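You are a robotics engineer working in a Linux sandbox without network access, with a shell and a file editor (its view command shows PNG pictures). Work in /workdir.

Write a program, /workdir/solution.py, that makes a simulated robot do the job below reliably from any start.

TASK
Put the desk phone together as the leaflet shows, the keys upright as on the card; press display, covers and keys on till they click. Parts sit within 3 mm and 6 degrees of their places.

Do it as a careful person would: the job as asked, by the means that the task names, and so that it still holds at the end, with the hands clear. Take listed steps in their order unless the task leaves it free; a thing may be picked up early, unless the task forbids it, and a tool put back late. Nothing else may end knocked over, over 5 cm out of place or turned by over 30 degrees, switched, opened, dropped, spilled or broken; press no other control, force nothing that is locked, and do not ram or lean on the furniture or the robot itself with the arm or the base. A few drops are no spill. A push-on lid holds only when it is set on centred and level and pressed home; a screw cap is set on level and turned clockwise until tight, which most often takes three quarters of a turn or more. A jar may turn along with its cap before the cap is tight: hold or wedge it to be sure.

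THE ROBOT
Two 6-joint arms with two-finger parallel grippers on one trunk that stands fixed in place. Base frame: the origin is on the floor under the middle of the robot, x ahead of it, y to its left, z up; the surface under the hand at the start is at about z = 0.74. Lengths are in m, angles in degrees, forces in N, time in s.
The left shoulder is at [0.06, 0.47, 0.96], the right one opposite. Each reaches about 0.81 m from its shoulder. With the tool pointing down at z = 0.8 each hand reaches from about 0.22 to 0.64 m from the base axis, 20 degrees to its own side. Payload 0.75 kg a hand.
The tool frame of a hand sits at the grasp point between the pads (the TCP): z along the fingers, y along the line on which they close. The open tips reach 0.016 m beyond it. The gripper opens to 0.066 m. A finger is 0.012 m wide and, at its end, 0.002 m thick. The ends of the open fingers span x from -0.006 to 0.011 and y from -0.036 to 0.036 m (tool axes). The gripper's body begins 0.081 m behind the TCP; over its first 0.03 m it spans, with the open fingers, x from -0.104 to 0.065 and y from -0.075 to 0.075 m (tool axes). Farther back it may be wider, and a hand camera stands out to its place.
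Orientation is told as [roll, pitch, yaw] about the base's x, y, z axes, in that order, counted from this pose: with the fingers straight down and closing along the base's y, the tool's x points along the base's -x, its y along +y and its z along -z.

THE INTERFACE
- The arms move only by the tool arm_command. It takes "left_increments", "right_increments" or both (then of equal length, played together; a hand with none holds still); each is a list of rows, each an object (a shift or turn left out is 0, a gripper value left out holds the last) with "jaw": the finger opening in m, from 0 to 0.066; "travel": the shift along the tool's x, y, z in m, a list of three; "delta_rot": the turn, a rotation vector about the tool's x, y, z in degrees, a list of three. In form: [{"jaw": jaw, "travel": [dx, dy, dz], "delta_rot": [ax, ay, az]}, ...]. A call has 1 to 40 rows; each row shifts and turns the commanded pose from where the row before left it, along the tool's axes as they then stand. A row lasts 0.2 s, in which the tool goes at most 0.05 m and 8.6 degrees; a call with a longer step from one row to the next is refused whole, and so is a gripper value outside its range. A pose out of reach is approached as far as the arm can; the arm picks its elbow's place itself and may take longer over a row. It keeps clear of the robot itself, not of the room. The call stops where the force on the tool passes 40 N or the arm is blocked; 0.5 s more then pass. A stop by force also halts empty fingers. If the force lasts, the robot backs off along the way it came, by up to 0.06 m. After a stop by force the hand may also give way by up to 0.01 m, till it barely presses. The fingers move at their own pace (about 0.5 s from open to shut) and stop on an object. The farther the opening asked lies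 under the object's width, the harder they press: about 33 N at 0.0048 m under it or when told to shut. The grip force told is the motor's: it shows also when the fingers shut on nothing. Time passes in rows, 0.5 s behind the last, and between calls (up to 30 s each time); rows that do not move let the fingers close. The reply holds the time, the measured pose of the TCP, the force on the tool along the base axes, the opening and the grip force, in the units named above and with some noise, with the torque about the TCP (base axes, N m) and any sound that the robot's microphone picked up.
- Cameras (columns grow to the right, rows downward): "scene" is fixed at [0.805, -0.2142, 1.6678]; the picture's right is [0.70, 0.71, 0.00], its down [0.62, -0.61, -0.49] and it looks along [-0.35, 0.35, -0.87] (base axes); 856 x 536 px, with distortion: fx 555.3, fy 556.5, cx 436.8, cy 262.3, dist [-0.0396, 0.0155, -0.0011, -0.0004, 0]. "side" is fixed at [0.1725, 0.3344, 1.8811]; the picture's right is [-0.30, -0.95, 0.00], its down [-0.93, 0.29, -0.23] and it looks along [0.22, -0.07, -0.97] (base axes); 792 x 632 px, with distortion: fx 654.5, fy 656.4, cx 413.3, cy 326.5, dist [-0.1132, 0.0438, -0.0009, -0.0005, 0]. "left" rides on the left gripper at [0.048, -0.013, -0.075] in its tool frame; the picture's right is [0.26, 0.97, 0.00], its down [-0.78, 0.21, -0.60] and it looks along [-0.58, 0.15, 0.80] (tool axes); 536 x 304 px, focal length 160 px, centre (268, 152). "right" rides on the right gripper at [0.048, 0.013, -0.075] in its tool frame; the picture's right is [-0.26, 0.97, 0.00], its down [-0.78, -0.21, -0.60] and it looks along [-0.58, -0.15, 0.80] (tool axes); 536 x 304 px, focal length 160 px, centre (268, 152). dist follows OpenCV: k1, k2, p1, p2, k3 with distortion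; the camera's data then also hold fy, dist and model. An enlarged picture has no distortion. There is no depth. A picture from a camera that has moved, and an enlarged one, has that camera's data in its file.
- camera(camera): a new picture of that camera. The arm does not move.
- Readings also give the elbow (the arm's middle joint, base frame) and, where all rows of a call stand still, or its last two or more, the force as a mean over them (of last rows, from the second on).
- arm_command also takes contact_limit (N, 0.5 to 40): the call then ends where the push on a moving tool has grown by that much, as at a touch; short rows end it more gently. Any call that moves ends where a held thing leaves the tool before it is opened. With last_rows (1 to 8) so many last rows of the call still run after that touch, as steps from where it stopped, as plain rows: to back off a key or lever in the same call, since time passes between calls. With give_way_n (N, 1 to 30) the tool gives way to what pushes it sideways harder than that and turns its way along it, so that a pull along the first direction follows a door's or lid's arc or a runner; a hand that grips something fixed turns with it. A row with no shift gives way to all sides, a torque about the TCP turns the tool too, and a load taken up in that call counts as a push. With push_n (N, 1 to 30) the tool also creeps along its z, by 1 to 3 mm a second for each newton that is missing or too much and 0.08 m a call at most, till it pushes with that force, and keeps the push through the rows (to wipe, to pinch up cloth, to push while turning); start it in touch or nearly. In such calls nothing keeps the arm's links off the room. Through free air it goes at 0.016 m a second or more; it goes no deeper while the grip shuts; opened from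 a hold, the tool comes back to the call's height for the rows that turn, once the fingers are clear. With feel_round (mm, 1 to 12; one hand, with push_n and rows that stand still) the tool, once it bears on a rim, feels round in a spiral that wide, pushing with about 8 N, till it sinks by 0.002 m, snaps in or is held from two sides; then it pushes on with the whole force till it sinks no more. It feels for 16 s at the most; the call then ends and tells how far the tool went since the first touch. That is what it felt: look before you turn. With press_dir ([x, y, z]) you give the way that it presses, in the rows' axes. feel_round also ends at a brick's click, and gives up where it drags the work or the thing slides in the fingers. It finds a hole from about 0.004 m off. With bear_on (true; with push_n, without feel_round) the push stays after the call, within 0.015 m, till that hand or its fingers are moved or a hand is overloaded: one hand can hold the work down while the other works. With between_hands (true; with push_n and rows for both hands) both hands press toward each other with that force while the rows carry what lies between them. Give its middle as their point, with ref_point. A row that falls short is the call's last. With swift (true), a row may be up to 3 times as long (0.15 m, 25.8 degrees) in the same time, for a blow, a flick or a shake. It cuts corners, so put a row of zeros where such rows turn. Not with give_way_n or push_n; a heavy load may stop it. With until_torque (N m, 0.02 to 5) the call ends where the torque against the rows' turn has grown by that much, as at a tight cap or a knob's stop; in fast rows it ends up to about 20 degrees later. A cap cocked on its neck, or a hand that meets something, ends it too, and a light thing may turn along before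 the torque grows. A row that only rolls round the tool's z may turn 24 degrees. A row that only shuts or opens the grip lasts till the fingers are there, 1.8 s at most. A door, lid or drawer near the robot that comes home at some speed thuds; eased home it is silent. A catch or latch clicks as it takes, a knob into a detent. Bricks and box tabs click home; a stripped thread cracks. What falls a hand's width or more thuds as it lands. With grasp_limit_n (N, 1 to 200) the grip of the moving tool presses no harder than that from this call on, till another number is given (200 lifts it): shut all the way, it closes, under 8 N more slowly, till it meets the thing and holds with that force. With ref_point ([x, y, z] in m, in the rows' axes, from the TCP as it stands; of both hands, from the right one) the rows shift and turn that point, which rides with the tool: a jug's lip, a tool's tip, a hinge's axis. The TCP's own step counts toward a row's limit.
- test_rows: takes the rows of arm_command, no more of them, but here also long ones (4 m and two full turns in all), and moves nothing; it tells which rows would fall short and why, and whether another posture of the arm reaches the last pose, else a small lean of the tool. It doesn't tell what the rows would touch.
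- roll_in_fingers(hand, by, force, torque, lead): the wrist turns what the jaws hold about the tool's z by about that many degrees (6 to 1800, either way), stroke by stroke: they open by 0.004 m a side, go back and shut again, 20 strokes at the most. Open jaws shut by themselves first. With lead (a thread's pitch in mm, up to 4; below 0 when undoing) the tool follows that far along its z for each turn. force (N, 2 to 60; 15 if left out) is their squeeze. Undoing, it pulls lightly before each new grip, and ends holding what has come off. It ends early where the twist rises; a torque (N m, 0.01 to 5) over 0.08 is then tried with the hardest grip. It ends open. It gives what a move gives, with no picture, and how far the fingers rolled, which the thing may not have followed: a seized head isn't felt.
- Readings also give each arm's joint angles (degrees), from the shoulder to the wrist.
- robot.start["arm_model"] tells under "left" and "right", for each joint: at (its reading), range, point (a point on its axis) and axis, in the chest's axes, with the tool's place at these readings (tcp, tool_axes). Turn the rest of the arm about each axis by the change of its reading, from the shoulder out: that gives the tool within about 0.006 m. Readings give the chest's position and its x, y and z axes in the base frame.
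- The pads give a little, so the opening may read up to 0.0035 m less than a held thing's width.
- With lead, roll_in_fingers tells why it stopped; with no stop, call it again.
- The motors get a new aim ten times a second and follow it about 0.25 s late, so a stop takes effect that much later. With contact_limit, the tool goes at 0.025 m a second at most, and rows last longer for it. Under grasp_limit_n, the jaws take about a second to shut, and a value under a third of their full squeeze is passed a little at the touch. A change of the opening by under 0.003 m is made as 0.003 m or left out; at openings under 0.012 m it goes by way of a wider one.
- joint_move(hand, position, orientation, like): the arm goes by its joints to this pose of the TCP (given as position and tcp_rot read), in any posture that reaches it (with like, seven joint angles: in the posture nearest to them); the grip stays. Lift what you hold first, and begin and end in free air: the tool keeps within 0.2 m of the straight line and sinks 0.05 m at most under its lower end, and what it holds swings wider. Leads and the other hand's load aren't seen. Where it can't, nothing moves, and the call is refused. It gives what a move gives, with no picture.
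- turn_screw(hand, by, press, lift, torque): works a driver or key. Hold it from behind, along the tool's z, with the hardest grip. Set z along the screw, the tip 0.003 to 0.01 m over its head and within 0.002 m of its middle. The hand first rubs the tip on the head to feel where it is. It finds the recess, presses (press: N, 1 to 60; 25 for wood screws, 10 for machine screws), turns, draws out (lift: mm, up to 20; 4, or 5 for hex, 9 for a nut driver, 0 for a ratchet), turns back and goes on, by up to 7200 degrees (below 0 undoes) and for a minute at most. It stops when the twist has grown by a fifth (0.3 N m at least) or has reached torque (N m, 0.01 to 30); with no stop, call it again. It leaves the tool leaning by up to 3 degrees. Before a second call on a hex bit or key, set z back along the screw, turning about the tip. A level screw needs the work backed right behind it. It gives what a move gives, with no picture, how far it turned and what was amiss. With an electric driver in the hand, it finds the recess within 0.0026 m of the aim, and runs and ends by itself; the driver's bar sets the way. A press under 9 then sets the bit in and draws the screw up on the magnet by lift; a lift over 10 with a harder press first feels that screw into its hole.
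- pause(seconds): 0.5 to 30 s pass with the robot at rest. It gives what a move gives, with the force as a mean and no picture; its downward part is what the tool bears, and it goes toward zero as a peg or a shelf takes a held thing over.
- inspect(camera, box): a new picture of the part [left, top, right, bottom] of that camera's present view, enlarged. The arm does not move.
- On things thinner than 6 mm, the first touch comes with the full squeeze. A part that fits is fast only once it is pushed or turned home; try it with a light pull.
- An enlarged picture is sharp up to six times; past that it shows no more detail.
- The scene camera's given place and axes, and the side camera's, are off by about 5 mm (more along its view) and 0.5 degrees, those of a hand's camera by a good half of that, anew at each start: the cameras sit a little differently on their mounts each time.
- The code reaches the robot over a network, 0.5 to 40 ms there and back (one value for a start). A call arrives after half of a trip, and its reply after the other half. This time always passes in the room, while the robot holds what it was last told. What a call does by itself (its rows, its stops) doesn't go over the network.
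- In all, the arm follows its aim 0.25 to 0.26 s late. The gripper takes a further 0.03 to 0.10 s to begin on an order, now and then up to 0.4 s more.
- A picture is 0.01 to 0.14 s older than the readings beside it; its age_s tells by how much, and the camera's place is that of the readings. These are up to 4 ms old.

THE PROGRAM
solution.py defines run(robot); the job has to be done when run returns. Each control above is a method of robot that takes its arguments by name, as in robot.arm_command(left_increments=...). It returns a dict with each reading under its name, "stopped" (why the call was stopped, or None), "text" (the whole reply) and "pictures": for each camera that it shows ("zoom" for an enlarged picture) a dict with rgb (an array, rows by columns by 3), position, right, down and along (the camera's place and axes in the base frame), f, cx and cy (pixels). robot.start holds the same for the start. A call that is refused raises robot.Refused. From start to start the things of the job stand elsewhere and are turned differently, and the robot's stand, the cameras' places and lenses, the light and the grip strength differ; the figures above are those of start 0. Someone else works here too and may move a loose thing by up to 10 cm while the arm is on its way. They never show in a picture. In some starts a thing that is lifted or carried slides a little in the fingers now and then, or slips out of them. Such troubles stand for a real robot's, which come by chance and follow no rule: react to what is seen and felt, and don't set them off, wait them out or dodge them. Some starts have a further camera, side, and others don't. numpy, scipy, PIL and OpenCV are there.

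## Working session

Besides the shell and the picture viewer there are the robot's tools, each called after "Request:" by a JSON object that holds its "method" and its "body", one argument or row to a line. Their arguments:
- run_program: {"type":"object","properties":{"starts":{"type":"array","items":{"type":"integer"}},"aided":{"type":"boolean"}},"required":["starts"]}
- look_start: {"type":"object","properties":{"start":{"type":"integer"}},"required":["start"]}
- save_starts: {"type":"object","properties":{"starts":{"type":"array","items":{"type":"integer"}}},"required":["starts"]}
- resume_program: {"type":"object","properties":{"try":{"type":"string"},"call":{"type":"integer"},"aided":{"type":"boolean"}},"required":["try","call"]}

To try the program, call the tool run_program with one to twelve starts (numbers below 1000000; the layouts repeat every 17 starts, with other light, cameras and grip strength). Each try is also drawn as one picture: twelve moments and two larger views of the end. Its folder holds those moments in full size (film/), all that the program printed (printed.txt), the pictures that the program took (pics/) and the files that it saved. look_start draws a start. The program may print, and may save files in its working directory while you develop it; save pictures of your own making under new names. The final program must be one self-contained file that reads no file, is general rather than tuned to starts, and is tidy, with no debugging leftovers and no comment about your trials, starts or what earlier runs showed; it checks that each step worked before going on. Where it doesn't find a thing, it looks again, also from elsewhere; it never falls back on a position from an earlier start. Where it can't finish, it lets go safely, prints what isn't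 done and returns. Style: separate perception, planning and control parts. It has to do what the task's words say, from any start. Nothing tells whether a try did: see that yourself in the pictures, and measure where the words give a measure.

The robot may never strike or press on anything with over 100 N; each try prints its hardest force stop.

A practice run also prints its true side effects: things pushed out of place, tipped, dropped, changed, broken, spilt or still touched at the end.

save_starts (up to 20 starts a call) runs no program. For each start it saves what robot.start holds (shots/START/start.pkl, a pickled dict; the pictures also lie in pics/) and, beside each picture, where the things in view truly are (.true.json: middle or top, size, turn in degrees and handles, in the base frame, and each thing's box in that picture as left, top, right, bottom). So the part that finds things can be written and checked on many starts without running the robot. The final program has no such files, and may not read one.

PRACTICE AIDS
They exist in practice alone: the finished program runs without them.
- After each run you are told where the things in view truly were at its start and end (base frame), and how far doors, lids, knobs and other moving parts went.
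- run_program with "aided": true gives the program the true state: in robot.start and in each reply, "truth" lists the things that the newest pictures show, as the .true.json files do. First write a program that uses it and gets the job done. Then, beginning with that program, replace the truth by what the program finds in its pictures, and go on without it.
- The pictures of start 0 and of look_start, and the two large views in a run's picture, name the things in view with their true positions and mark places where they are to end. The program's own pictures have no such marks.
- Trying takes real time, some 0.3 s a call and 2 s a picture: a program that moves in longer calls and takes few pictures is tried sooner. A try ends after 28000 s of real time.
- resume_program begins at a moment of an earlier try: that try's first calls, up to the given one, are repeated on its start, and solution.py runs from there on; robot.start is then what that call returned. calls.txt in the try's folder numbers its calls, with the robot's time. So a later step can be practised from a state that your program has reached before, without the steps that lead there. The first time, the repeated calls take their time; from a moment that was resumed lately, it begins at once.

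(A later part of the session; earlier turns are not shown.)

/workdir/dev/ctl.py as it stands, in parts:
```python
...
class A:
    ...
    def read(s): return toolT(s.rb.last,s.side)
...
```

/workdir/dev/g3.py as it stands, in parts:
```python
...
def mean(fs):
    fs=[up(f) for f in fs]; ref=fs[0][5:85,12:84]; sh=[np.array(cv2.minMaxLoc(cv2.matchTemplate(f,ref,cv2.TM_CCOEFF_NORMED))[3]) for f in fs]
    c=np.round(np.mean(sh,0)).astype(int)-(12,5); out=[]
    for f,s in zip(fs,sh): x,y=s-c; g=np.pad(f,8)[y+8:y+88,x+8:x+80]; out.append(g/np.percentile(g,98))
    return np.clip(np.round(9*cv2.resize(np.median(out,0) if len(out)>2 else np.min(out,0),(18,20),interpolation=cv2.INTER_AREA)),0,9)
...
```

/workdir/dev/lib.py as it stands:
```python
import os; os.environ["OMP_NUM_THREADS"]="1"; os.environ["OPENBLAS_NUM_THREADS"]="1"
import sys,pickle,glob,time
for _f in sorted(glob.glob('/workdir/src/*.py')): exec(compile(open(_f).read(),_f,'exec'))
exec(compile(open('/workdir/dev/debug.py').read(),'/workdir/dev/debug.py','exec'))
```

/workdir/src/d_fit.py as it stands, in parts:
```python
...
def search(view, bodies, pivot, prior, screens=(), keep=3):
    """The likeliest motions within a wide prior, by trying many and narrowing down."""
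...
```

```bash
cd /workdir; cat > dev/build.py <<'E'
import glob,re,sys,ast,builtins
src=''.join(open(f).read() for f in sorted(glob.glob('/workdir/src/*.py')))
out=''.join(l for l in src.splitlines(True) if not l.rstrip().endswith('#D'))
open('/workdir/dev/built.py','w').write(out)
tree=ast.parse(out)
defined=set(dir(builtins))
for n in ast.walk(tree):
    if isinstance(n,(ast.FunctionDef,ast.ClassDef)): defined.add(n.name)
    elif isinstance(n,ast.Name) and not isinstance(n.ctx,ast.Load): defined.add(n.id)
    elif isinstance(n,ast.arg): defined.add(n.arg)
    elif isinstance(n,ast.alias): defined.add((n.asname or n.name).split('.')[0])
    elif isinstance(n,ast.ExceptHandler) and n.name: defined.add(n.name)
print('undefined',{n.id for n in ast.walk(tree) if isinstance(n,ast.Name) and n.id not in defined})
used={n.id for n in ast.walk(tree) if isinstance(n,ast.Name) and isinstance(n.ctx,ast.Load)}|{n.attr for n in ast.walk(tree) if isinstance(n,ast.Attribute)}
print('unused defs',[n.name for n in ast.walk(tree) if isinstance(n,(ast.FunctionDef,ast.ClassDef)) and n.name not in used and not n.name.startswith('__')])
for fn in ast.walk(tree):
    if isinstance(fn,ast.FunctionDef):
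        st={n.id for n in ast.walk(fn) if isinstance(n,ast.Name) and isinstance(n.ctx,ast.Store)}|{a.arg for a in fn.args.args}; ld={n.id for n in ast.walk(fn) if isinstance(n,ast.Name) and isinstance(n.ctx,ast.Load)}
        if st-ld-{'_','self'}: print('unused in',fn.name,st-ld-{'_','self'})
attrs={n.attr for n in ast.walk(tree) if isinstance(n,ast.Attribute)}
print('lines',out.count('\n'),'longest',max(map(len,out.split('\n'))))
E
python3 dev/build.py; cat solution.py
```

```text
undefined set()
unused defs ['tilt_of', 'wrap', 'on_level']
unused in edges_from {'eye'}
unused in hides {'eye'}
unused in take {'miss'}
unused in sink_in {'miss'}
unused in press_with_fingertips {'left'}
lines 2194 longest 131
import sys; sys.path.insert(0,'/workdir/dev')
from lib import *
```

Request:
{"method": "run_program", "body": {
  "starts": [17,19,20,21,22,23,24,25],
  "aided": true
}}

```text
start 17: the program ran to its end; ended at 1004 s after 787 calls; force stops 0; side effects: none; picture: runs/019_start17/film.png
truly, at the start (base frame, m): phone tub middle [0.445, 0.2, 0.752], turned -90.0 degrees; circuit board middle [0.324, 0.402, 0.751], turned -91.0 degrees; phone speaker middle [0.293, 0.285, 0.748], turned 159.0 degrees; hook plunger middle [0.349, -0.091, 0.757], turned 50.0 degrees; spare handset middle [0.577, -0.184, 0.758], turned 139.0 degrees; phone display middle [0.277, 0.184, 0.75], turned -83.0 degrees; cradle cover middle [0.342, 0.621, 0.749], turned 163.0 degrees; keypad cover middle [0.541, 0.493, 0.746], turned 90.0 degrees; eight keycap middle [0.252, 0.102, 0.747], turned 47.0 degrees; star keycap middle [0.598, 0.178, 0.747], turned 30.0 degrees; three keycap middle [0.578, 0.073, 0.747], turned -8.0 degrees; five keycap middle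 [0.46, 0.005, 0.747], turned 104.0 degrees; pound keycap middle [0.589, 0.129, 0.747], turned 29.0 degrees; one keycap middle [0.453, -0.091, 0.747], turned -1.0 degrees; seven keycap middle [0.573, 0.235, 0.747], turned -168.0 degrees; zero keycap middle [0.457, 0.05, 0.747], turned 53.0 degrees
truly, at the end (base frame, m): phone tub middle [0.441, 0.21, 0.752], turned -91.0 degrees; circuit board middle [0.441, 0.182, 0.76], turned -91.0 degrees; phone speaker middle [0.415, 0.287, 0.754], turned 96.0 degrees; hook plunger middle [0.463, 0.286, 0.763], turned 89.0 degrees; spare handset middle [0.443, 0.286, 0.787], turned -91.0 degrees; phone display middle [0.496, 0.181, 0.761], turned 89.0 degrees; cradle cover middle [0.443, 0.286, 0.768], turned -91.0 degrees; keypad cover middle [0.441, 0.181, 0.767], turned -91.0 degrees; eight keycap middle [0.398, 0.195, 0.772], turned -91.0 degrees; star keycap middle [0.375, 0.221, 0.772], turned -91.0 degrees; three keycap middle [0.443, 0.168, 0.772], turned -91.0 degrees; five keycap middle [0.421, 0.194, 0.772], turned -90.0 degrees; pound keycap middle [0.374, 0.169, 0.772], turned -91.0 degrees; one keycap middle [0.444, 0.22, 0.772], turned -91.0 degrees; seven keycap middle [0.398, 0.221, 0.772], turned -91.0 degrees; zero keycap middle [0.375, 0.195, 0.772], turned -91.0 degrees
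The phone is put together.
calls 787 t=1004 feel 10 fingertips 1 relays 2 cpu 75

start 19: the program ran to its end; ended at 1147 s after 897 calls; force stops 0; side effects: none; picture: runs/019_start19/film.png
truly, at the start (base frame, m): phone tub middle [0.501, 0.171, 0.752], turned -89.0 degrees; circuit board middle [0.374, 0.394, 0.751], turned -97.0 degrees; phone speaker middle [0.362, 0.522, 0.748], turned -126.0 degrees; hook plunger middle [0.611, -0.052, 0.757], turned 150.0 degrees; spare handset middle [0.627, -0.194, 0.758], turned -38.0 degrees; phone display middle [0.354, 0.061, 0.75], turned -92.0 degrees; cradle cover middle [0.499, 0.577, 0.749], turned -83.0 degrees; keypad cover middle [0.586, 0.388, 0.746], turned 0.0 degrees; eight keycap middle [0.39, -0.212, 0.747], turned -165.0 degrees; star keycap middle [0.4, 0.034, 0.747], turned -168.0 degrees; three keycap middle [0.31, -0.067, 0.747], turned -54.0 degrees; five keycap middle [0.401, -0.004, 0.747], turned 163.0 degrees; pound keycap middle [0.361, -0.05, 0.747], turned 125.0 degrees; one keycap middle [0.535, 0.009, 0.747], turned -95.0 degrees; seven keycap middle [0.569, -0.047, 0.747], turned 47.0 degrees; zero keycap middle [0.385, -0.103, 0.747], turned -88.0 degrees
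truly, at the end (base frame, m): phone tub middle [0.518, 0.184, 0.752], turned -91.0 degrees; circuit board middle [0.518, 0.155, 0.76], turned -91.0 degrees; phone speaker middle [0.491, 0.261, 0.754], turned -36.0 degrees; hook plunger middle [0.539, 0.26, 0.763], turned -91.0 degrees; spare handset middle [0.52, 0.26, 0.787], turned -91.0 degrees; phone display middle [0.573, 0.154, 0.761], turned -91.0 degrees; cradle cover middle [0.519, 0.26, 0.768], turned -91.0 degrees; keypad cover middle [0.518, 0.155, 0.766], turned -91.0 degrees; eight keycap middle [0.475, 0.167, 0.772], turned -91.0 degrees; star keycap middle [0.452, 0.194, 0.772], turned 89.0 degrees; three keycap middle [0.52, 0.141, 0.772], turned -91.0 degrees; five keycap middle [0.498, 0.167, 0.772], turned -91.0 degrees; pound keycap middle [0.451, 0.142, 0.772], turned 89.0 degrees; one keycap middle [0.521, 0.193, 0.772], turned -91.0 degrees; seven keycap middle [0.475, 0.193, 0.772], turned -91.0 degrees; zero keycap middle [0.452, 0.168, 0.772], turned -91.0 degrees
The phone is put together.
calls 897 t=1147 feel 9 fingertips 1 relays 7 cpu 82

start 20: the program ran to its end; ended at 1122 s after 905 calls; force stops 0; side effects: none; picture: runs/019_start20/film.png
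truly, at the start (base frame, m): phone tub middle [0.471, 0.194, 0.752], turned -89.0 degrees; circuit board middle [0.391, 0.419, 0.751], turned 79.0 degrees; phone speaker middle [0.34, 0.224, 0.748], turned -2.0 degrees; hook plunger middle [0.3, -0.115, 0.757], turned -77.0 degrees; spare handset middle [0.533, -0.206, 0.758], turned -34.0 degrees; phone display middle [0.334, -0.058, 0.75], turned -4.0 degrees; cradle cover middle [0.404, 0.63, 0.749], turned -72.0 degrees; keypad cover middle [0.622, 0.435, 0.746], turned 7.0 degrees; eight keycap middle [0.552, 0.022, 0.747], turned -13.0 degrees; star keycap middle [0.293, 0.265, 0.747], turned -168.0 degrees; three keycap middle [0.621, 0.139, 0.747], turned -26.0 degrees; five keycap middle [0.484, -0.074, 0.747], turned 146.0 degrees; pound keycap middle [0.587, -0.043, 0.747], turned 156.0 degrees; one keycap middle [0.62, 0.308, 0.747], turned 67.0 degrees; seven keycap middle [0.426, 0.051, 0.747], turned 129.0 degrees; zero keycap middle [0.34, 0.047, 0.747], turned -117.0 degrees
truly, at the end (base frame, m): phone tub middle [0.478, 0.192, 0.752], turned -88.0 degrees; circuit board middle [0.478, 0.164, 0.76], turned -88.0 degrees; hook plunger middle [0.496, 0.268, 0.763], turned -88.0 degrees; spare handset middle [0.476, 0.268, 0.787], turned -89.0 degrees; phone display middle [0.533, 0.165, 0.761], turned -88.0 degrees; cradle cover middle [0.476, 0.268, 0.768], turned -88.0 degrees; keypad cover middle [0.479, 0.163, 0.766], turned -88.0 degrees; eight keycap middle [0.434, 0.174, 0.772], turned -88.0 degrees; star keycap middle [0.411, 0.199, 0.772], turned -88.0 degrees; three keycap middle [0.481, 0.15, 0.772], turned -89.0 degrees; five keycap middle [0.457, 0.175, 0.772], turned -89.0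 degrees; pound keycap middle [0.412, 0.147, 0.772], turned -88.0 degrees; one keycap middle [0.48, 0.202, 0.772], turned -88.0 degrees; seven keycap middle [0.434, 0.2, 0.772], turned -88.0 degrees; zero keycap middle [0.412, 0.173, 0.772], turned -88.0 degrees; four keycap middle [0.457, 0.201, 0.772], turned -88.0 degrees
Setback with the key 9: the key 9 is not where it was
Setback with the handset: the handset is not in its seat
The phone is put together.
calls 905 t=1122 feel 8 fingertips 1 relays 6 cpu 88

start 21: the program ran to its end; ended at 886 s after 752 calls; force stops 0; side effects: none; picture: runs/019_start21/film.png
truly, at the start (base frame, m): phone tub middle [0.436, 0.286, 0.752], turned 2.0 degrees; circuit board middle [0.337, 0.49, 0.751], turned -97.0 degrees; phone speaker middle [0.283, 0.33, 0.748], turned 14.0 degrees; hook plunger middle [0.264, 0.248, 0.757], turned 64.0 degrees; spare handset middle [0.571, 0.003, 0.758], turned -4.0 degrees; phone display middle [0.271, 0.148, 0.75], turned -96.0 degrees; cradle cover middle [0.339, 0.711, 0.749], turned 173.0 degrees; keypad cover middle [0.562, 0.583, 0.746], turned 0.0 degrees; eight keycap middle [0.51, -0.03, 0.747], turned 26.0 degrees; star keycap middle [0.511, 0.435, 0.747], turned -4.0 degrees; three keycap middle [0.44, 0.049, 0.747], turned -78.0 degrees; five keycap middle [0.305, -0.015, 0.747], turned -144.0 degrees; pound keycap middle [0.493, 0.12, 0.747], turned -21.0 degrees; one keycap middle [0.592, 0.154, 0.747], turned -132.0 degrees; seven keycap middle [0.438, -0.004, 0.747], turned 178.0 degrees; zero keycap middle [0.617, 0.297, 0.747], turned 47.0 degrees
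truly, at the end (base frame, m): phone tub middle [0.43, 0.292, 0.752], turned 1.0 degrees; circuit board middle [0.459, 0.292, 0.76], turned 1.0 degrees; phone speaker middle [0.355, 0.262, 0.754], turned 46.0 degrees; hook plunger middle [0.354, 0.31, 0.763], turned 1.0 degrees; spare handset middle [0.354, 0.291, 0.787], turned 1.0 degrees; phone display middle [0.458, 0.347, 0.761], turned 1.0 degrees; cradle cover middle [0.354, 0.29, 0.768], turned 1.0 degrees; keypad cover middle [0.459, 0.292, 0.766], turned 1.0 degrees; eight keycap middle [0.448, 0.248, 0.772], turned 1.0 degrees; star keycap middle [0.423, 0.225, 0.772], turned 1.0 degrees; three keycap middle [0.473, 0.295, 0.772], turned 1.0 degrees; five keycap middle [0.448, 0.271, 0.772], turned 1.0 degrees; pound keycap middle [0.475, 0.226, 0.772], turned 1.0 degrees; one keycap middle [0.421, 0.294, 0.772], turned 1.0 degrees; seven keycap middle [0.422, 0.248, 0.772], turned 1.0 degrees; zero keycap middle [0.449, 0.225, 0.772], turned 2.0 degrees
Setback with the display: the display is not where it was
The phone is put together.
calls 752 t=886 feel 3 fingertips 1 relays 2 cpu 74

start 22: the program ran to its end; ended at 971 s after 778 calls; force stops 0; side effects: none; picture: runs/019_start22/film.png
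truly, at the start (base frame, m): phone tub middle [0.428, 0.218, 0.752], turned -87.0 degrees; circuit board middle [0.356, 0.427, 0.751], turned -90.0 degrees; phone speaker middle [0.351, 0.046, 0.748], turned -75.0 degrees; hook plunger middle [0.272, 0.29, 0.757], turned 169.0 degrees; spare handset middle [0.447, -0.251, 0.758], turned -166.0 degrees; phone display middle [0.291, 0.119, 0.75], turned -89.0 degrees; cradle cover middle [0.415, 0.662, 0.749], turned 160.0 degrees; keypad cover middle [0.574, 0.563, 0.746], turned -178.0 degrees; eight keycap middle [0.292, 0.044, 0.747], turned -75.0 degrees; star keycap middle [0.291, 0.234, 0.747], turned -159.0 degrees; three keycap middle [0.645, 0.099, 0.747], turned 172.0 degrees; five keycap middle [0.492, 0.369, 0.747], turned -158.0 degrees; pound keycap middle [0.241, 0.235, 0.747], turned -80.0 degrees; one keycap middle [0.586, 0.166, 0.747], turned 120.0 degrees; seven keycap middle [0.257, -0.118, 0.747], turned 138.0 degrees; zero keycap middle [0.551, 0.062, 0.747], turned 169.0 degrees
truly, at the end (base frame, m): phone tub middle [0.429, 0.217, 0.752], turned -88.0 degrees; circuit board middle [0.43, 0.189, 0.76], turned -88.0 degrees; phone speaker middle [0.398, 0.292, 0.754], turned 108.0 degrees; hook plunger middle [0.446, 0.294, 0.763], turned 92.0 degrees; spare handset middle [0.426, 0.293, 0.787], turned -88.0 degrees; phone display middle [0.485, 0.191, 0.761], turned 92.0 degrees; cradle cover middle [0.427, 0.293, 0.768], turned -88.0 degrees; keypad cover middle [0.43, 0.188, 0.766], turned -88.0 degrees; eight keycap middle [0.386, 0.199, 0.772], turned -88.0 degrees; star keycap middle [0.362, 0.224, 0.772], turned -88.0 degrees; three keycap middle [0.433, 0.175, 0.772], turned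 -88.0 degrees; five keycap middle [0.409, 0.2, 0.772], turned -88.0 degrees; pound keycap middle [0.364, 0.172, 0.772], turned -88.0 degrees; one keycap middle [0.431, 0.227, 0.772], turned -89.0 degrees; seven keycap middle [0.385, 0.225, 0.772], turned -88.0 degrees; zero keycap middle [0.363, 0.198, 0.772], turned -88.0 degrees
The phone is put together.
calls 778 t=971 feel 5 fingertips 1 relays 4 cpu 79

start 23: the program ran to its end; ended at 1054 s after 850 calls; force stops 0; side effects: none; picture: runs/019_start23/film.png
truly, at the start (base frame, m): phone tub middle [0.465, 0.248, 0.752], turned 0.0 degrees; circuit board middle [0.327, 0.475, 0.751], turned -92.0 degrees; phone speaker middle [0.314, 0.351, 0.748], turned -48.0 degrees; hook plunger middle [0.328, 0.19, 0.757], turned -147.0 degrees; spare handset middle [0.297, -0.173, 0.758], turned 18.0 degrees; phone display middle [0.423, -0.093, 0.75], turned 180.0 degrees; cradle cover middle [0.367, 0.685, 0.749], turned 179.0 degrees; keypad cover middle [0.57, 0.51, 0.746], turned 4.0 degrees; eight keycap middle [0.502, -0.004, 0.747], turned 13.0 degrees; star keycap middle [0.313, 0.125, 0.747], turned 72.0 degrees; three keycap middle [0.381, -0.215, 0.747], turned 130.0 degrees; five keycap middle [0.628, 0.259, 0.747], turned 98.0 degrees; pound keycap middle [0.288, -0.057, 0.747], turned 176.0 degrees; one keycap middle [0.627, -0.017, 0.747], turned -81.0 degrees; seven keycap middle [0.601, -0.141, 0.747], turned 139.0 degrees; zero keycap middle [0.555, -0.114, 0.747], turned -145.0 degrees
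truly, at the end (base frame, m): phone tub middle [0.468, 0.256, 0.752], turned 0.0 degrees; circuit board middle [0.496, 0.255, 0.76], turned 0.0 degrees; phone speaker middle [0.392, 0.228, 0.754], turned 13.0 degrees; hook plunger middle [0.392, 0.276, 0.763], turned 180.0 degrees; spare handset middle [0.391, 0.255, 0.787], turned 0.0 degrees; phone display middle [0.497, 0.31, 0.761], turned -1.0 degrees; cradle cover middle [0.392, 0.256, 0.768], turned 0.0 degrees; keypad cover middle [0.497, 0.255, 0.766], turned 0.0 degrees; eight keycap middle [0.484, 0.211, 0.772], turned 0.0 degrees; star keycap middle [0.458, 0.189, 0.772], turned 180.0 degrees; three keycap middle [0.51, 0.257, 0.772], turned -1.0 degrees; five keycap middle [0.484, 0.234, 0.772], turned 0.0 degrees; pound keycap middle [0.51, 0.188, 0.772], turned 180.0 degrees; one keycap middle [0.458, 0.258, 0.772], turned -1.0 degrees; seven keycap middle [0.458, 0.212, 0.772], turned -1.0 degrees; zero keycap middle [0.484, 0.188, 0.772], turned -1.0 degrees
The phone is put together.
calls 850 t=1054 feel 9 fingertips 1 relays 5 cpu 79

start 24: the program ran to its end; ended at 1226 s after 902 calls; force stops 0; side effects: none; picture: runs/019_start24/film.png
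truly, at the start (base frame, m): phone tub middle [0.494, 0.063, 0.752], turned -89.0 degrees; circuit board middle [0.415, 0.282, 0.751], turned -90.0 degrees; phone speaker middle [0.415, -0.089, 0.748], turned 164.0 degrees; hook plunger middle [0.357, -0.046, 0.757], turned 13.0 degrees; spare handset middle [0.48, -0.267, 0.758], turned 103.0 degrees; phone display middle [0.303, -0.085, 0.75], turned -98.0 degrees; cradle cover middle [0.367, 0.52, 0.749], turned 166.0 degrees; keypad cover middle [0.641, 0.417, 0.746], turned 169.0 degrees; eight keycap middle [0.565, -0.156, 0.747], turned 167.0 degrees; star keycap middle [0.307, -0.31, 0.747], turned -16.0 degrees; three keycap middle [0.558, -0.354, 0.747], turned 101.0 degrees; five keycap middle [0.679, 0.114, 0.747], turned 149.0 degrees; pound keycap middle [0.351, 0.004, 0.747], turned -111.0 degrees; one keycap middle [0.366, 0.056, 0.747], turned -97.0 degrees; seven keycap middle [0.314, 0.165, 0.747], turned 154.0 degrees; zero keycap middle [0.669, -0.222, 0.747], turned -109.0 degrees
truly, at the end (base frame, m): phone tub middle [0.472, 0.082, 0.752], turned -90.0 degrees; circuit board middle [0.472, 0.054, 0.76], turned -90.0 degrees; phone speaker middle [0.444, 0.158, 0.754], turned 44.0 degrees; hook plunger middle [0.492, 0.159, 0.763], turned -90.0 degrees; spare handset middle [0.472, 0.159, 0.787], turned -90.0 degrees; phone display middle [0.527, 0.054, 0.761], turned -90.0 degrees; cradle cover middle [0.472, 0.158, 0.768], turned -90.0 degrees; keypad cover middle [0.472, 0.053, 0.766], turned -90.0 degrees; eight keycap middle [0.429, 0.066, 0.772], turned -90.0 degrees; star keycap middle [0.406, 0.092, 0.772], turned -90.0 degrees; three keycap middle [0.475, 0.04, 0.772],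 turned -90.0 degrees; five keycap middle [0.73, 0.128, 0.747], turned 163.0 degrees; pound keycap middle [0.406, 0.04, 0.772], turned -91.0 degrees; one keycap middle [0.475, 0.092, 0.772], turned -90.0 degrees; seven keycap middle [0.429, 0.092, 0.772], turned -90.0 degrees; zero keycap middle [0.406, 0.066, 0.772], turned -88.0 degrees
Setback with the speaker: the speaker does not go in
Setback with the key 5: the key 5 is not where it was
Setback with the key 5: there is no way to take the key 5
Setback with the key 5: there is no way to take the key 5
Setback with the key 5: there is no way to take the key 5
Setback with the key 5: there is no way to take the key 5
Not fitted: key 5
calls 902 t=1226 feel 14 fingertips 1 relays 3 cpu 87

start 25: the program ran to its end; ended at 1136 s after 901 calls; force stops 1, the hardest at 40 N; side effects: none; picture: runs/019_start25/film.png
truly, at the start (base frame, m): phone tub middle [0.502, 0.171, 0.752], turned -90.0 degrees; circuit board middle [0.393, 0.404, 0.751], turned -89.0 degrees; phone speaker middle [0.316, 0.284, 0.748], turned 6.0 degrees; hook plunger middle [0.682, 0.08, 0.757], turned 43.0 degrees; spare handset middle [0.434, -0.233, 0.758], turned -90.0 degrees; phone display middle [0.343, 0.097, 0.75], turned -96.0 degrees; cradle cover middle [0.434, 0.618, 0.749], turned 103.0 degrees; keypad cover middle [0.617, 0.414, 0.746], turned -171.0 degrees; eight keycap middle [0.307, 0.224, 0.747], turned -167.0 degrees; star keycap middle [0.289, 0.003, 0.747], turned 113.0 degrees; three keycap middle [0.668, 0.151, 0.747], turned 176.0 degrees; five keycap middle [0.559, -0.079, 0.747], turned -38.0 degrees; pound keycap middle [0.354, -0.091, 0.747], turned -65.0 degrees; one keycap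 middle [0.638, 0.06, 0.747], turned 36.0 degrees; seven keycap middle [0.395, -0.019, 0.747], turned -116.0 degrees; zero keycap middle [0.375, 0.218, 0.747], turned 90.0 degrees
truly, at the end (base frame, m): phone tub middle [0.5, 0.196, 0.752], turned -91.0 degrees; circuit board middle [0.501, 0.167, 0.76], turned -91.0 degrees; phone speaker middle [0.473, 0.273, 0.754], turned 125.0 degrees; hook plunger middle [0.521, 0.272, 0.763], turned 89.0 degrees; spare handset middle [0.501, 0.272, 0.787], turned -91.0 degrees; phone display middle [0.556, 0.166, 0.761], turned -90.0 degrees; cradle cover middle [0.501, 0.272, 0.768], turned -91.0 degrees; keypad cover middle [0.5, 0.167, 0.766], turned -91.0 degrees; eight keycap middle [0.457, 0.179, 0.772], turned -91.0 degrees; three keycap middle [0.503, 0.153, 0.772], turned -91.0 degrees; five keycap middle [0.48, 0.179, 0.772], turned -91.0 degrees; pound keycap middle [0.434, 0.153, 0.772], turned -91.0 degrees; one keycap middle [0.504, 0.205, 0.772], turned -91.0 degrees; seven keycap middle [0.458, 0.205, 0.772], turned -92.0 degrees; zero keycap middle [0.434, 0.179, 0.772], turned -90.0 degrees; four keycap middle [0.481, 0.205, 0.772], turned -91.0 degrees
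The phone is put together.
calls 901 t=1136 feel 7 fingertips 1 relays 7 cpu 82
```

```bash
cd /workdir; cat > dev/s1.py <<'E'
import sys,glob,re
import numpy as np
np.set_printoptions(precision=1,suppress=True,linewidth=200)
def vec(l): return np.array([float(x) for x in re.search(r'\[(.*?)\]',l).group(1).replace('|',' ').split()])
for d in sorted(glob.glob('runs/%s_*'%sys.argv[1])):
    name=None
    for l in open(d+'/log.txt'):
        if ' PLAN ' in l: name=l.split('PLAN ')[1].split(' left')[0].split(' right')[0]; desc=l[l.index(name)+len(name):].strip(); first=True
        if 'lined up' in l: lu=vec(l); m=float(l.split('lined up')[1].split()[0]); downs=[]
        if '    down' in l: downs.append(vec(l)[:3])
        if '  sunk' in l and first and name!='board':
            first=False; h=float(l.split('height')[1].split()[0]); ok=h<(4 if name[:3] in('key','dis','cra') else 2)
            if (sys.argv[2]=='all' or not ok) and re.match(sys.argv[3],name): print(d[-2:],name[:8],'OK ' if ok else 'BAD',re.sub(r'home cost \S+ |at \[.*\] ','',desc),'lu %.1f'%m,lu[:3],*downs[:2],'sunk',vec(l)[:3])
E
python3 dev/s1.py 019 bad . | cut -c1-170
```

```text
17 plunger BAD left w14 lean -20 yaw -40 lu 0.2 [0.7 1.4 8. ] [0.3 3.2 7.1] sunk [1.1 4.  6.9]
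17 key 3 BAD left w16 lean 28 yaw 171 lu 0.4 [0.3 0.2 9.1] [0.7 0.5 9.1] sunk [0.6 0.6 8.8]
17 key 4 BAD left w19 lean 0 yaw 170 lu 1.2 [-0.8  0.1  8.9] [-0.9  0.3  8.2] [2.2 1.5 6.5] sunk [2.2 2.  6.8]
17 key 5 BAD left w16 lean 10 yaw 104 lu 0.2 [0.1 0.1 8.4] [0.6 1.  7. ] sunk [0.6 0.8 5.9]
17 key 6 BAD left w16 lean 20 yaw 73 lu 0.3 [0.7 0.2 8.6] [0.1 1.8 8.1] sunk [0.5 2.  9.1]
17 key 7 BAD left w19 lean 0 yaw -78 lu 0.4 [ 1.1  1.2 10.2] [0.5 1.6 7.5] sunk [0.7 2.2 7.5]
17 key 8 BAD left w16 lean 28 yaw 46 lu 0.2 [ 0.8  0.9 10.7] [0.7 1.2 9.1] sunk [2.3 1.9 8.9]
17 key * BAD left w19 lean 10 yaw 121 lu 1.1 [-0.3 -0.3  8.9] [-0.2 -1.6  7.9] sunk [ 0.8 -0.1  7.9]
17 key 0 BAD left w19 lean -10 yaw -37 lu 0.3 [ 1.1  1.2 11.7] [0.6 1.4 7.8] sunk [0.7 1.2 7. ]
17 key # BAD left w19 lean 20 yaw 119 lu 1.8 [-1.9  0.2  7. ] [-2.5 -0.7  6.6] sunk [-1.8  0.1  4.8]
19 key 2 BAD left w16 lean -10 yaw -60 lu 0.3 [0.5 0.5 8.9] [0.4 0.8 8.7] sunk [0.9 0.9 8.3]
19 key 3 BAD left w16 lean -10 yaw -54 lu 0.2 [0.3 0.6 9. ] [ 0.7 -0.5  8.4] sunk [2.4 1.5 8.1]
19 key 6 BAD left w16 lean -10 yaw -30 lu 1.1 [1.3 1.1 9.5] [1.7 1.9 8.5] sunk [2.  2.2 8. ]
19 key 7 BAD left w19 lean 0 yaw -0 lu 1.4 [-0.1  2.2 10.5] [0.  2.6 7.3] sunk [0.1 2.7 7.6]
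19 key 8 BAD left w19 lean 0 yaw 30 lu 0.2 [0.3 0.6 9.4] [0.6 0.7 6.8] sunk [0.7 1.2 6.7]
19 key 9 BAD left w16 lean 0 yaw 92 lu 2.3 [-0.  -2.   8.6] [ 0.5 -0.6  7.6] sunk [0.7 0.3 6.8]
19 key * BAD left w19 lean 0 yaw -77 lu 0.3 [-0.8 -0.7  9.3] [-1.7 -1.5  8. ] sunk [-1.7 -1.6  8. ]
19 key # BAD left w16 lean -10 yaw -54 lu 0.3 [0.1 0.2 7.5] [-0.1 -0.   7.2] sunk [0.5 0.6 6.5]
20 key 2 BAD left w16 lean -28 yaw -27 lu 0.2 [0.5 0.3 8.8] [ 0.8 -0.1  7.8] sunk [1.4 0.3 7.1]
20 key 3 BAD left w16 lean -20 yaw -25 lu 0.4 [0.1 0.7 9. ] [-0.2  0.7  7.2] sunk [-0.1  0.7  7. ]
20 key 4 BAD left w19 lean -43 yaw -3 lu 0.8 [ 1.1 -0.1  8.7] [ 1.1 -0.1  7.5] sunk [1.  0.3 6.9]
20 key 5 BAD left w19 lean 0 yaw 60 lu 1.3 [-0.6  1.2  7.5] [-1.2  0.6  7. ] sunk [-1.1  0.9  6.8]
20 key 6 BAD left w19 lean 0 yaw -61 lu 0.2 [ 1.   1.2 11.4] [-0.1  0.8  7.1] sunk [-0.1  0.6  6.3]
20 key 7 BAD left w16 lean 0 yaw -50 lu 0.2 [ 0.9  0.9 10.4] [1.4 0.9 7.3] sunk [1.4 1.  7.6]
20 key 0 BAD left w19 lean 0 yaw 154 lu 0.2 [0.4 0.8 9. ] [-0.1  0.2  6.7] [0.5 1.9 5. ] sunk [0.5 0.2 5.2]
21 key 5 BAD left w19 lean -10 yaw -54 lu 0.2 [ 2.  -1.2 13.6] [ 1.5 -1.3  7. ] sunk [ 1.9 -1.5  7.4]
21 key 9 BAD left w19 lean 0 yaw 60 lu 0.9 [ 2.1 -0.2 13.1] [2.3 1.4 7.8] sunk [3.  0.5 7.5]
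21 key # BAD left w16 lean -10 yaw -21 lu 0.4 [ 0.8 -0.8  9.6] [ 0.2 -1.9  7.1] sunk [ 1.4 -2.2  7.3]
22 plunger BAD left w9 lean 10 yaw -10 lu 0.9 [1.2 1.5 7. ] [0.7 0.4 5.8] sunk [0.4 0.3 6.4]
22 key 3 BAD left w16 lean -36 yaw -8 lu 1.3 [ 1.6 -0.3  8.9] [ 0.6 -0.   7.9] sunk [ 0.2 -0.6  8.2]
22 key 6 BAD left w16 lean 0 yaw 90 lu 0.3 [0.3 0.3 7.9] [0.2 0.6 7.1] sunk [0.9 0.9 6.8]
22 key 9 BAD left w19 lean 0 yaw 90 lu 0.4 [0.8 0.3 9.4] [0.7 0.5 7.8] sunk [1.1 0.8 7.7]
22 key 0 BAD left w16 lean 20 yaw 169 lu 0.2 [0.2 0.1 8.1] [-0.2  0.2  7.6] sunk [0.1 0.5 7.1]
23 plunger BAD left w14 lean 0 yaw -57 lu 0.5 [-1.1  1.3  7.8] [-1.3  1.3  7.8] sunk [-1.7  1.4  7.6]
23 key 2 BAD left w16 lean 10 yaw 147 lu 0.3 [ 1.1 -0.2 10.4] [ 0.7 -0.1  8. ] sunk [ 1.2 -0.4  7.8]
23 key 4 BAD left w16 lean 36 yaw 148 lu 0.2 [ 1.5 -1.1 12.2] [0.1 0.6 7.1] sunk [1.  0.3 6.8]
23 key 5 BAD left w19 lean 20 yaw -172 lu 1.2 [1.5 0.1 8.4] [ 1.7 -0.   8.5] sunk [ 1.7 -0.2  7.9]
23 key 6 BAD left w19 lean -28 yaw -25 lu 0.4 [ 0.3 -0.2  7.4] [ 0.9 -0.7  7.6] sunk [ 0.8 -0.8  7.7]
23 key 8 BAD left w19 lean 28 yaw 103 lu 0.8 [ 1.5 -0.2  9.4] [ 1.5 -0.1  9.5] sunk [ 1.9  0.2 10.3]
23 key 9 BAD left w19 lean -10 yaw -32 lu 0.2 [ 1.5 -0.9 12.3] [ 0.4 -0.4  7.3] sunk [ 0.5 -0.3  7.2]
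23 key * BAD left w19 lean 0 yaw -18 lu 0.5 [ 1.1 -1.3 11.1] [0.1 1.  6.7] sunk [0.4 0.5 6.4]
23 handset BAD left w36 lean -36 yaw -73 lu 1.6 [ 2.6 -0.8 11.6] [-0.2 -1.8  6.9] [ 1.5 -2.9  5.2] sunk [ 1.4 -3.5  5.1]
24 speaker BAD left w38 lean -28 yaw -60 lu 1.2 [-1.1  1.4  6.3] [-1.9  1.8  5. ] sunk [-2.   1.8  5.1]
24 cradle c BAD left w58 lean 10 yaw 76 lu 0.6 [ 0.9  1.3 20.3] [-0.6 -0.8 11.7] [2.1 1.  7.2] sunk [2.1 1.  5.3]
24 keypad c BAD left w48 lean 20 yaw 80 lu 1.2 [-0.4  0.4 11.2] [-1.5 -0.4  7. ] [0.5 1.2 3.4] sunk [0.8 1.7 4.7]
24 key 2 BAD right w16 lean -36 yaw 112 lu 1.3 [-0.8 -0.7 10.1] [-1.2 -0.3 10.2] sunk [-2.   0.7 10.6]
24 key 4 BAD left w19 lean 10 yaw 90 lu 1.1 [ 0.6 -0.7  8.4] [ 0.8 -0.4  8.3] sunk [0.9 0.3 8.2]
24 key 6 BAD right w19 lean -28 yaw -103 lu 0.3 [-1.4  0.6 14. ] [-1.4 -0.1  8.4] sunk [-2.8  2.   8.8]
24 key 7 BAD left w19 lean 0 yaw 64 lu 0.3 [ 0.9  0.6 10.6] [1.4 0.9 7.8] sunk [1.8 1.2 7.8]
24 key 8 BAD right w16 lean 28 yaw 168 lu 1.9 [-1.1  1.9  9.2] [-1.   1.8  8.5] sunk [0.5 0.3 7.3]
24 key * BAD right w16 lean 28 yaw -15 lu 0.4 [-1.   1.1 11.9] [ 0.5 -0.6  8.3] sunk [-0.8  0.1  7.8]
24 key 0 BAD right w19 lean -36 yaw -17 lu 0.6 [-0.3  0.4  8.4] [-1.5  0.8  7.8] sunk [-3.9  2.2  8.1]
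25 key 1 BAD left w19 lean 0 yaw -90 lu 0.5 [ 1.   1.3 10.9] [0.6 1.  6.6] sunk [0.4 1.1 6.8]
25 key 3 BAD left w16 lean 0 yaw -90 lu 0.2 [0.4 0.5 9.9] [1.6 2.  9.7] sunk [1.5 2.  9. ]
25 key 5 BAD left w19 lean 0 yaw -90 lu 0.4 [ 0.3 -0.1  7. ] [ 0.3 -0.   6.6] sunk [0.6 0.3 6.5]
25 key 7 BAD left w19 lean 10 yaw 154 lu 0.3 [0.2 0.1 7.5] [ 0.  -0.1  6.6] sunk [0.6 0.7 6.2]
25 key 0 BAD left w16 lean 0 yaw -91 lu 0.3 [ 1.5  1.5 12.5] [1.6 0.4 7.6] sunk [1.9 1.  8. ]
25 key # BAD left w16 lean -20 yaw -65 lu 0.1 [ 0.7  1.1 10.8] [0.7 0.4 7.5] sunk [0.9 0.4 7.3]
```

View /workdir/runs/019_start24/film.png

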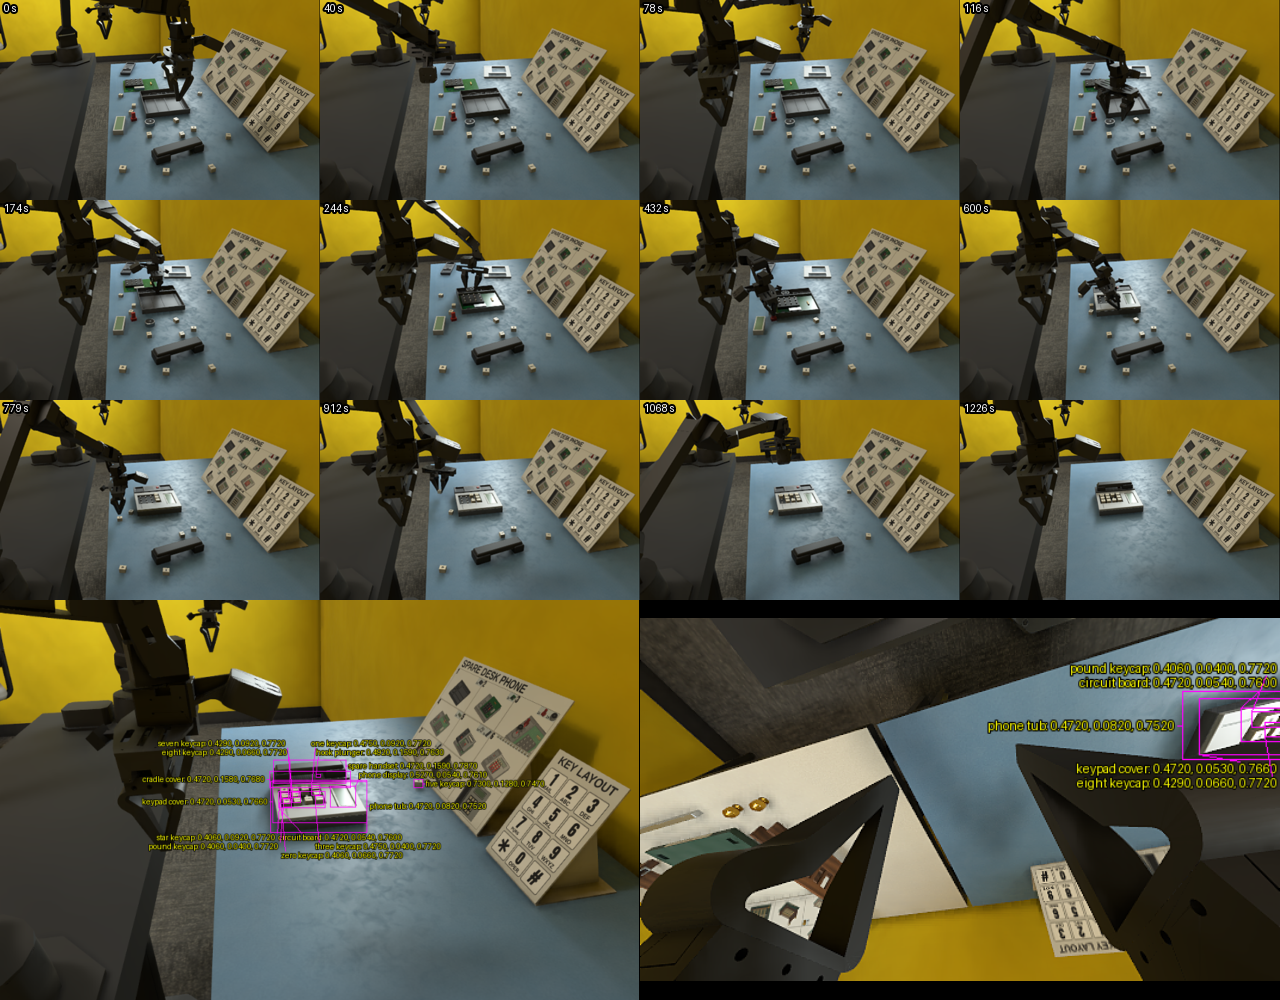

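```bash
cd /workdir; cat > dev/s2.py <<'E'
import sys,glob,re
import numpy as np
np.set_printoptions(precision=2,suppress=True,linewidth=200)
def vec(l): return np.array([float(x) for x in re.search(r'\[(.*?)\]',l).group(1).replace('|',' ').split()])
R=[]
for d in sorted(glob.glob('runs/%s_*'%sys.argv[1])):
    name=None; seq=[]; out=[]
    for l in open(d+'/log.txt'):
        if ' PLAN ' in l: name=l.split('PLAN ')[1].split(' left')[0].split(' right')[0]; seq=[]; w=re.search(r'w(\S+) lean (\S+) .*yaw (\S+)',l).groups()
        if 'lined up' in l: seq.append('L'); downs=[]
        if '    down' in l: downs.append(vec(l))
        if '  feel' in l: seq.append('F')
        if '  fingertips' in l: seq.append('T')
        if 'pushes' in l: seq.append(l.split()[2]+('' if 'True' in l else 'x'))
        if '  sunk' in l and name[:3]=='key' and name[3]==' ' and seq[-1]=='L' and downs:
            R.append((float(l.split('height')[1].split()[0])<4,*downs[0],*vec(l),*map(float,w)))
        if '== checkpoint' in l and name and 'trouble' not in l: out.append(name.replace('key ','')[:4]+':'+''.join(seq))
    print(d[-2:],*out)
R=np.array(R); ok=R[:,0]>0
print(ok.mean()); print('ok  down',R[ok,1:7].mean(0),R[ok,1:7].std(0)); print('ok sunk',R[ok,7:13].mean(0),R[ok,7:13].std(0)); print('bad down',R[~ok,1:7].mean(0),R[~ok,1:7].std(0))
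import pickle; pickle.dump(R,open('dev/R.pkl','wb'))
E
python3 dev/s2.py 019; grep -h -A1 -E "  feel" runs/019_*/log.txt | grep '!' | cut -d' ' -f4- | sed 's/in row . (.* hand)//' | cut -c1-90 | sort | uniq -c; grep -h -E "play" runs/019_start17/log.txt | awk '{print $3,$4}' | tr '\n' ' ' | cut -c1-900
```

```text
17 boar: spea:L plun:LF disp:L3 crad:L2 keyp:L8xT4 1:L1 2:L3 3:LF4 4:LF0 5:LF5 6:LF4 7:LF4 8:LF4 9:L1 *:LF4 0:LF4 #:LF6 hand:L
19 boar:F spea:L plun:L disp:L5 crad:L4 keyp:L8xT5 1:L2 2:LF5 3:LF4 4:L3 5:L1 6:LF0 7:LF4 8:LF4 9:LF4 *:LF4 0:L3 #:LF0 hand:L
20 boar:F spea:L plun:L disp:L4 crad:L4 keyp:L9xT5 1:L1 2:LF3 3:LF0 4:LF4 5:LF5 6:LF4 7:LF4 8:L2 9:L2 *:L1 0:LF2 #:L2 hand:L
21 boar: spea:L plun:L disp:L5 crad:L1 keyp:L9xT5 1:L0 2:L1 3:L2 4:L2 5:LF0 6:L1 7:L1 8:L2 9:LF4 *:L3 0:L1 #:LF4 hand:L
22 boar: spea:L plun:LF disp:L3 crad:L3 keyp:L9xT5 1:L3 2:L0 3:LF0 4:L1 5:L4 6:LF5 7:L1 8:L0 9:LF4 *:L1 0:LF4 #:L0 hand:L
23 boar: spea:L plun:LF disp:L4 crad:L3 keyp:L8xT4 1:L3 2:LF5 3:L0 4:LF4 5:LF6 6:LF4 7:L0 8:LF4 9:LF4 *:LF4 0:L2 #:L2 hand:LF
24 boar: spea:L plun:L disp:L6 crad:LF4 keyp:LF8xT5 1:L3 2:LF6 3:L3 4:LF0 6:LF5 7:LF4 8:LF4 9:L1 *:LF4 0:LF5 #:L1 hand:L
25 boar:F spea:L plun:L disp:L4 crad:L5 keyp:L8xT6 1:LF4 2:L1 3:LF6 4:L2 5:LF5 6:L2 7:LF2 8:L3 9:L3 *:L1 0:LF6 #:LF4 hand:L
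0.4631578947368421
ok  down [-0.38 -0.15  6.07 -0.11  0.15 -0.01] [0.53 0.79 1.46 0.4  0.39 0.26]
ok sunk [ 0.21  0.33  0.88  0.3  -0.12 -0.01] [0.64 0.65 0.72 0.69 0.38 0.21]
bad down [ 0.32  0.34  7.75  0.09 -0.12 -0.03] [0.96 0.94 0.82 0.47 0.44 0.28]
      7 ! heard: snap
     45 ! stopped : it sank and bears again, or is held from two sides; the commanded pose is now 
display [(0.86)] [-0.4 0.2 [-0.8 0.1 [-0.9 0.2 [-0.7 0.3 [-0.7 0.2 [-0.5 0.4 display left display 0.86 display 0.86 display open display 0.86 [-0.0 0.2 display 0.86 [0.1 0.2 display 0.86 [0.5 -0.3 display 0.85 checkpoint display [0.7 -0.3 [0.7 -0.2 [0.2 -0.5 [0.5 -0.6 [0.4 -0.7 [0.3 -0.7 [0.3 -0.6 [0.5 -0.3 [0.6 -0.3 [0.5 -0.6 [0.4 -0.5 [0.4 -0.9 [0.6 -0.2 [0.6 -0.1 [0.5 -0.1 [-0.4 -0.5 [-0.5 -0.5 [-0.6 -0.7 [0.0 -0.1 [0.1 -0.2 [-0.0 -0.2 [0.5 -0.0 [0.5 -0.0 [0.7 -0.1 [-0.2 -0.5 [-0.2 -0.5 [-0.2 -0.6 [0.2 0.3 [0.5 0.2 [0.6 0.3 [0.1 -0.6 [0.0 -0.5 [-0.1 -0.5 [-0.5 -0.6 [-0.6 -0.5 [-0.5 -0.6 [-0.3 0.2 [0.2 0.6 [0.3 0.5 [-0.0 0.4 [-0.1 0.1 [0.0 0.1 [-0.8 0.1 [-1.2 0.2 [-1.7 -0.3 [-1.2 0.1 
```

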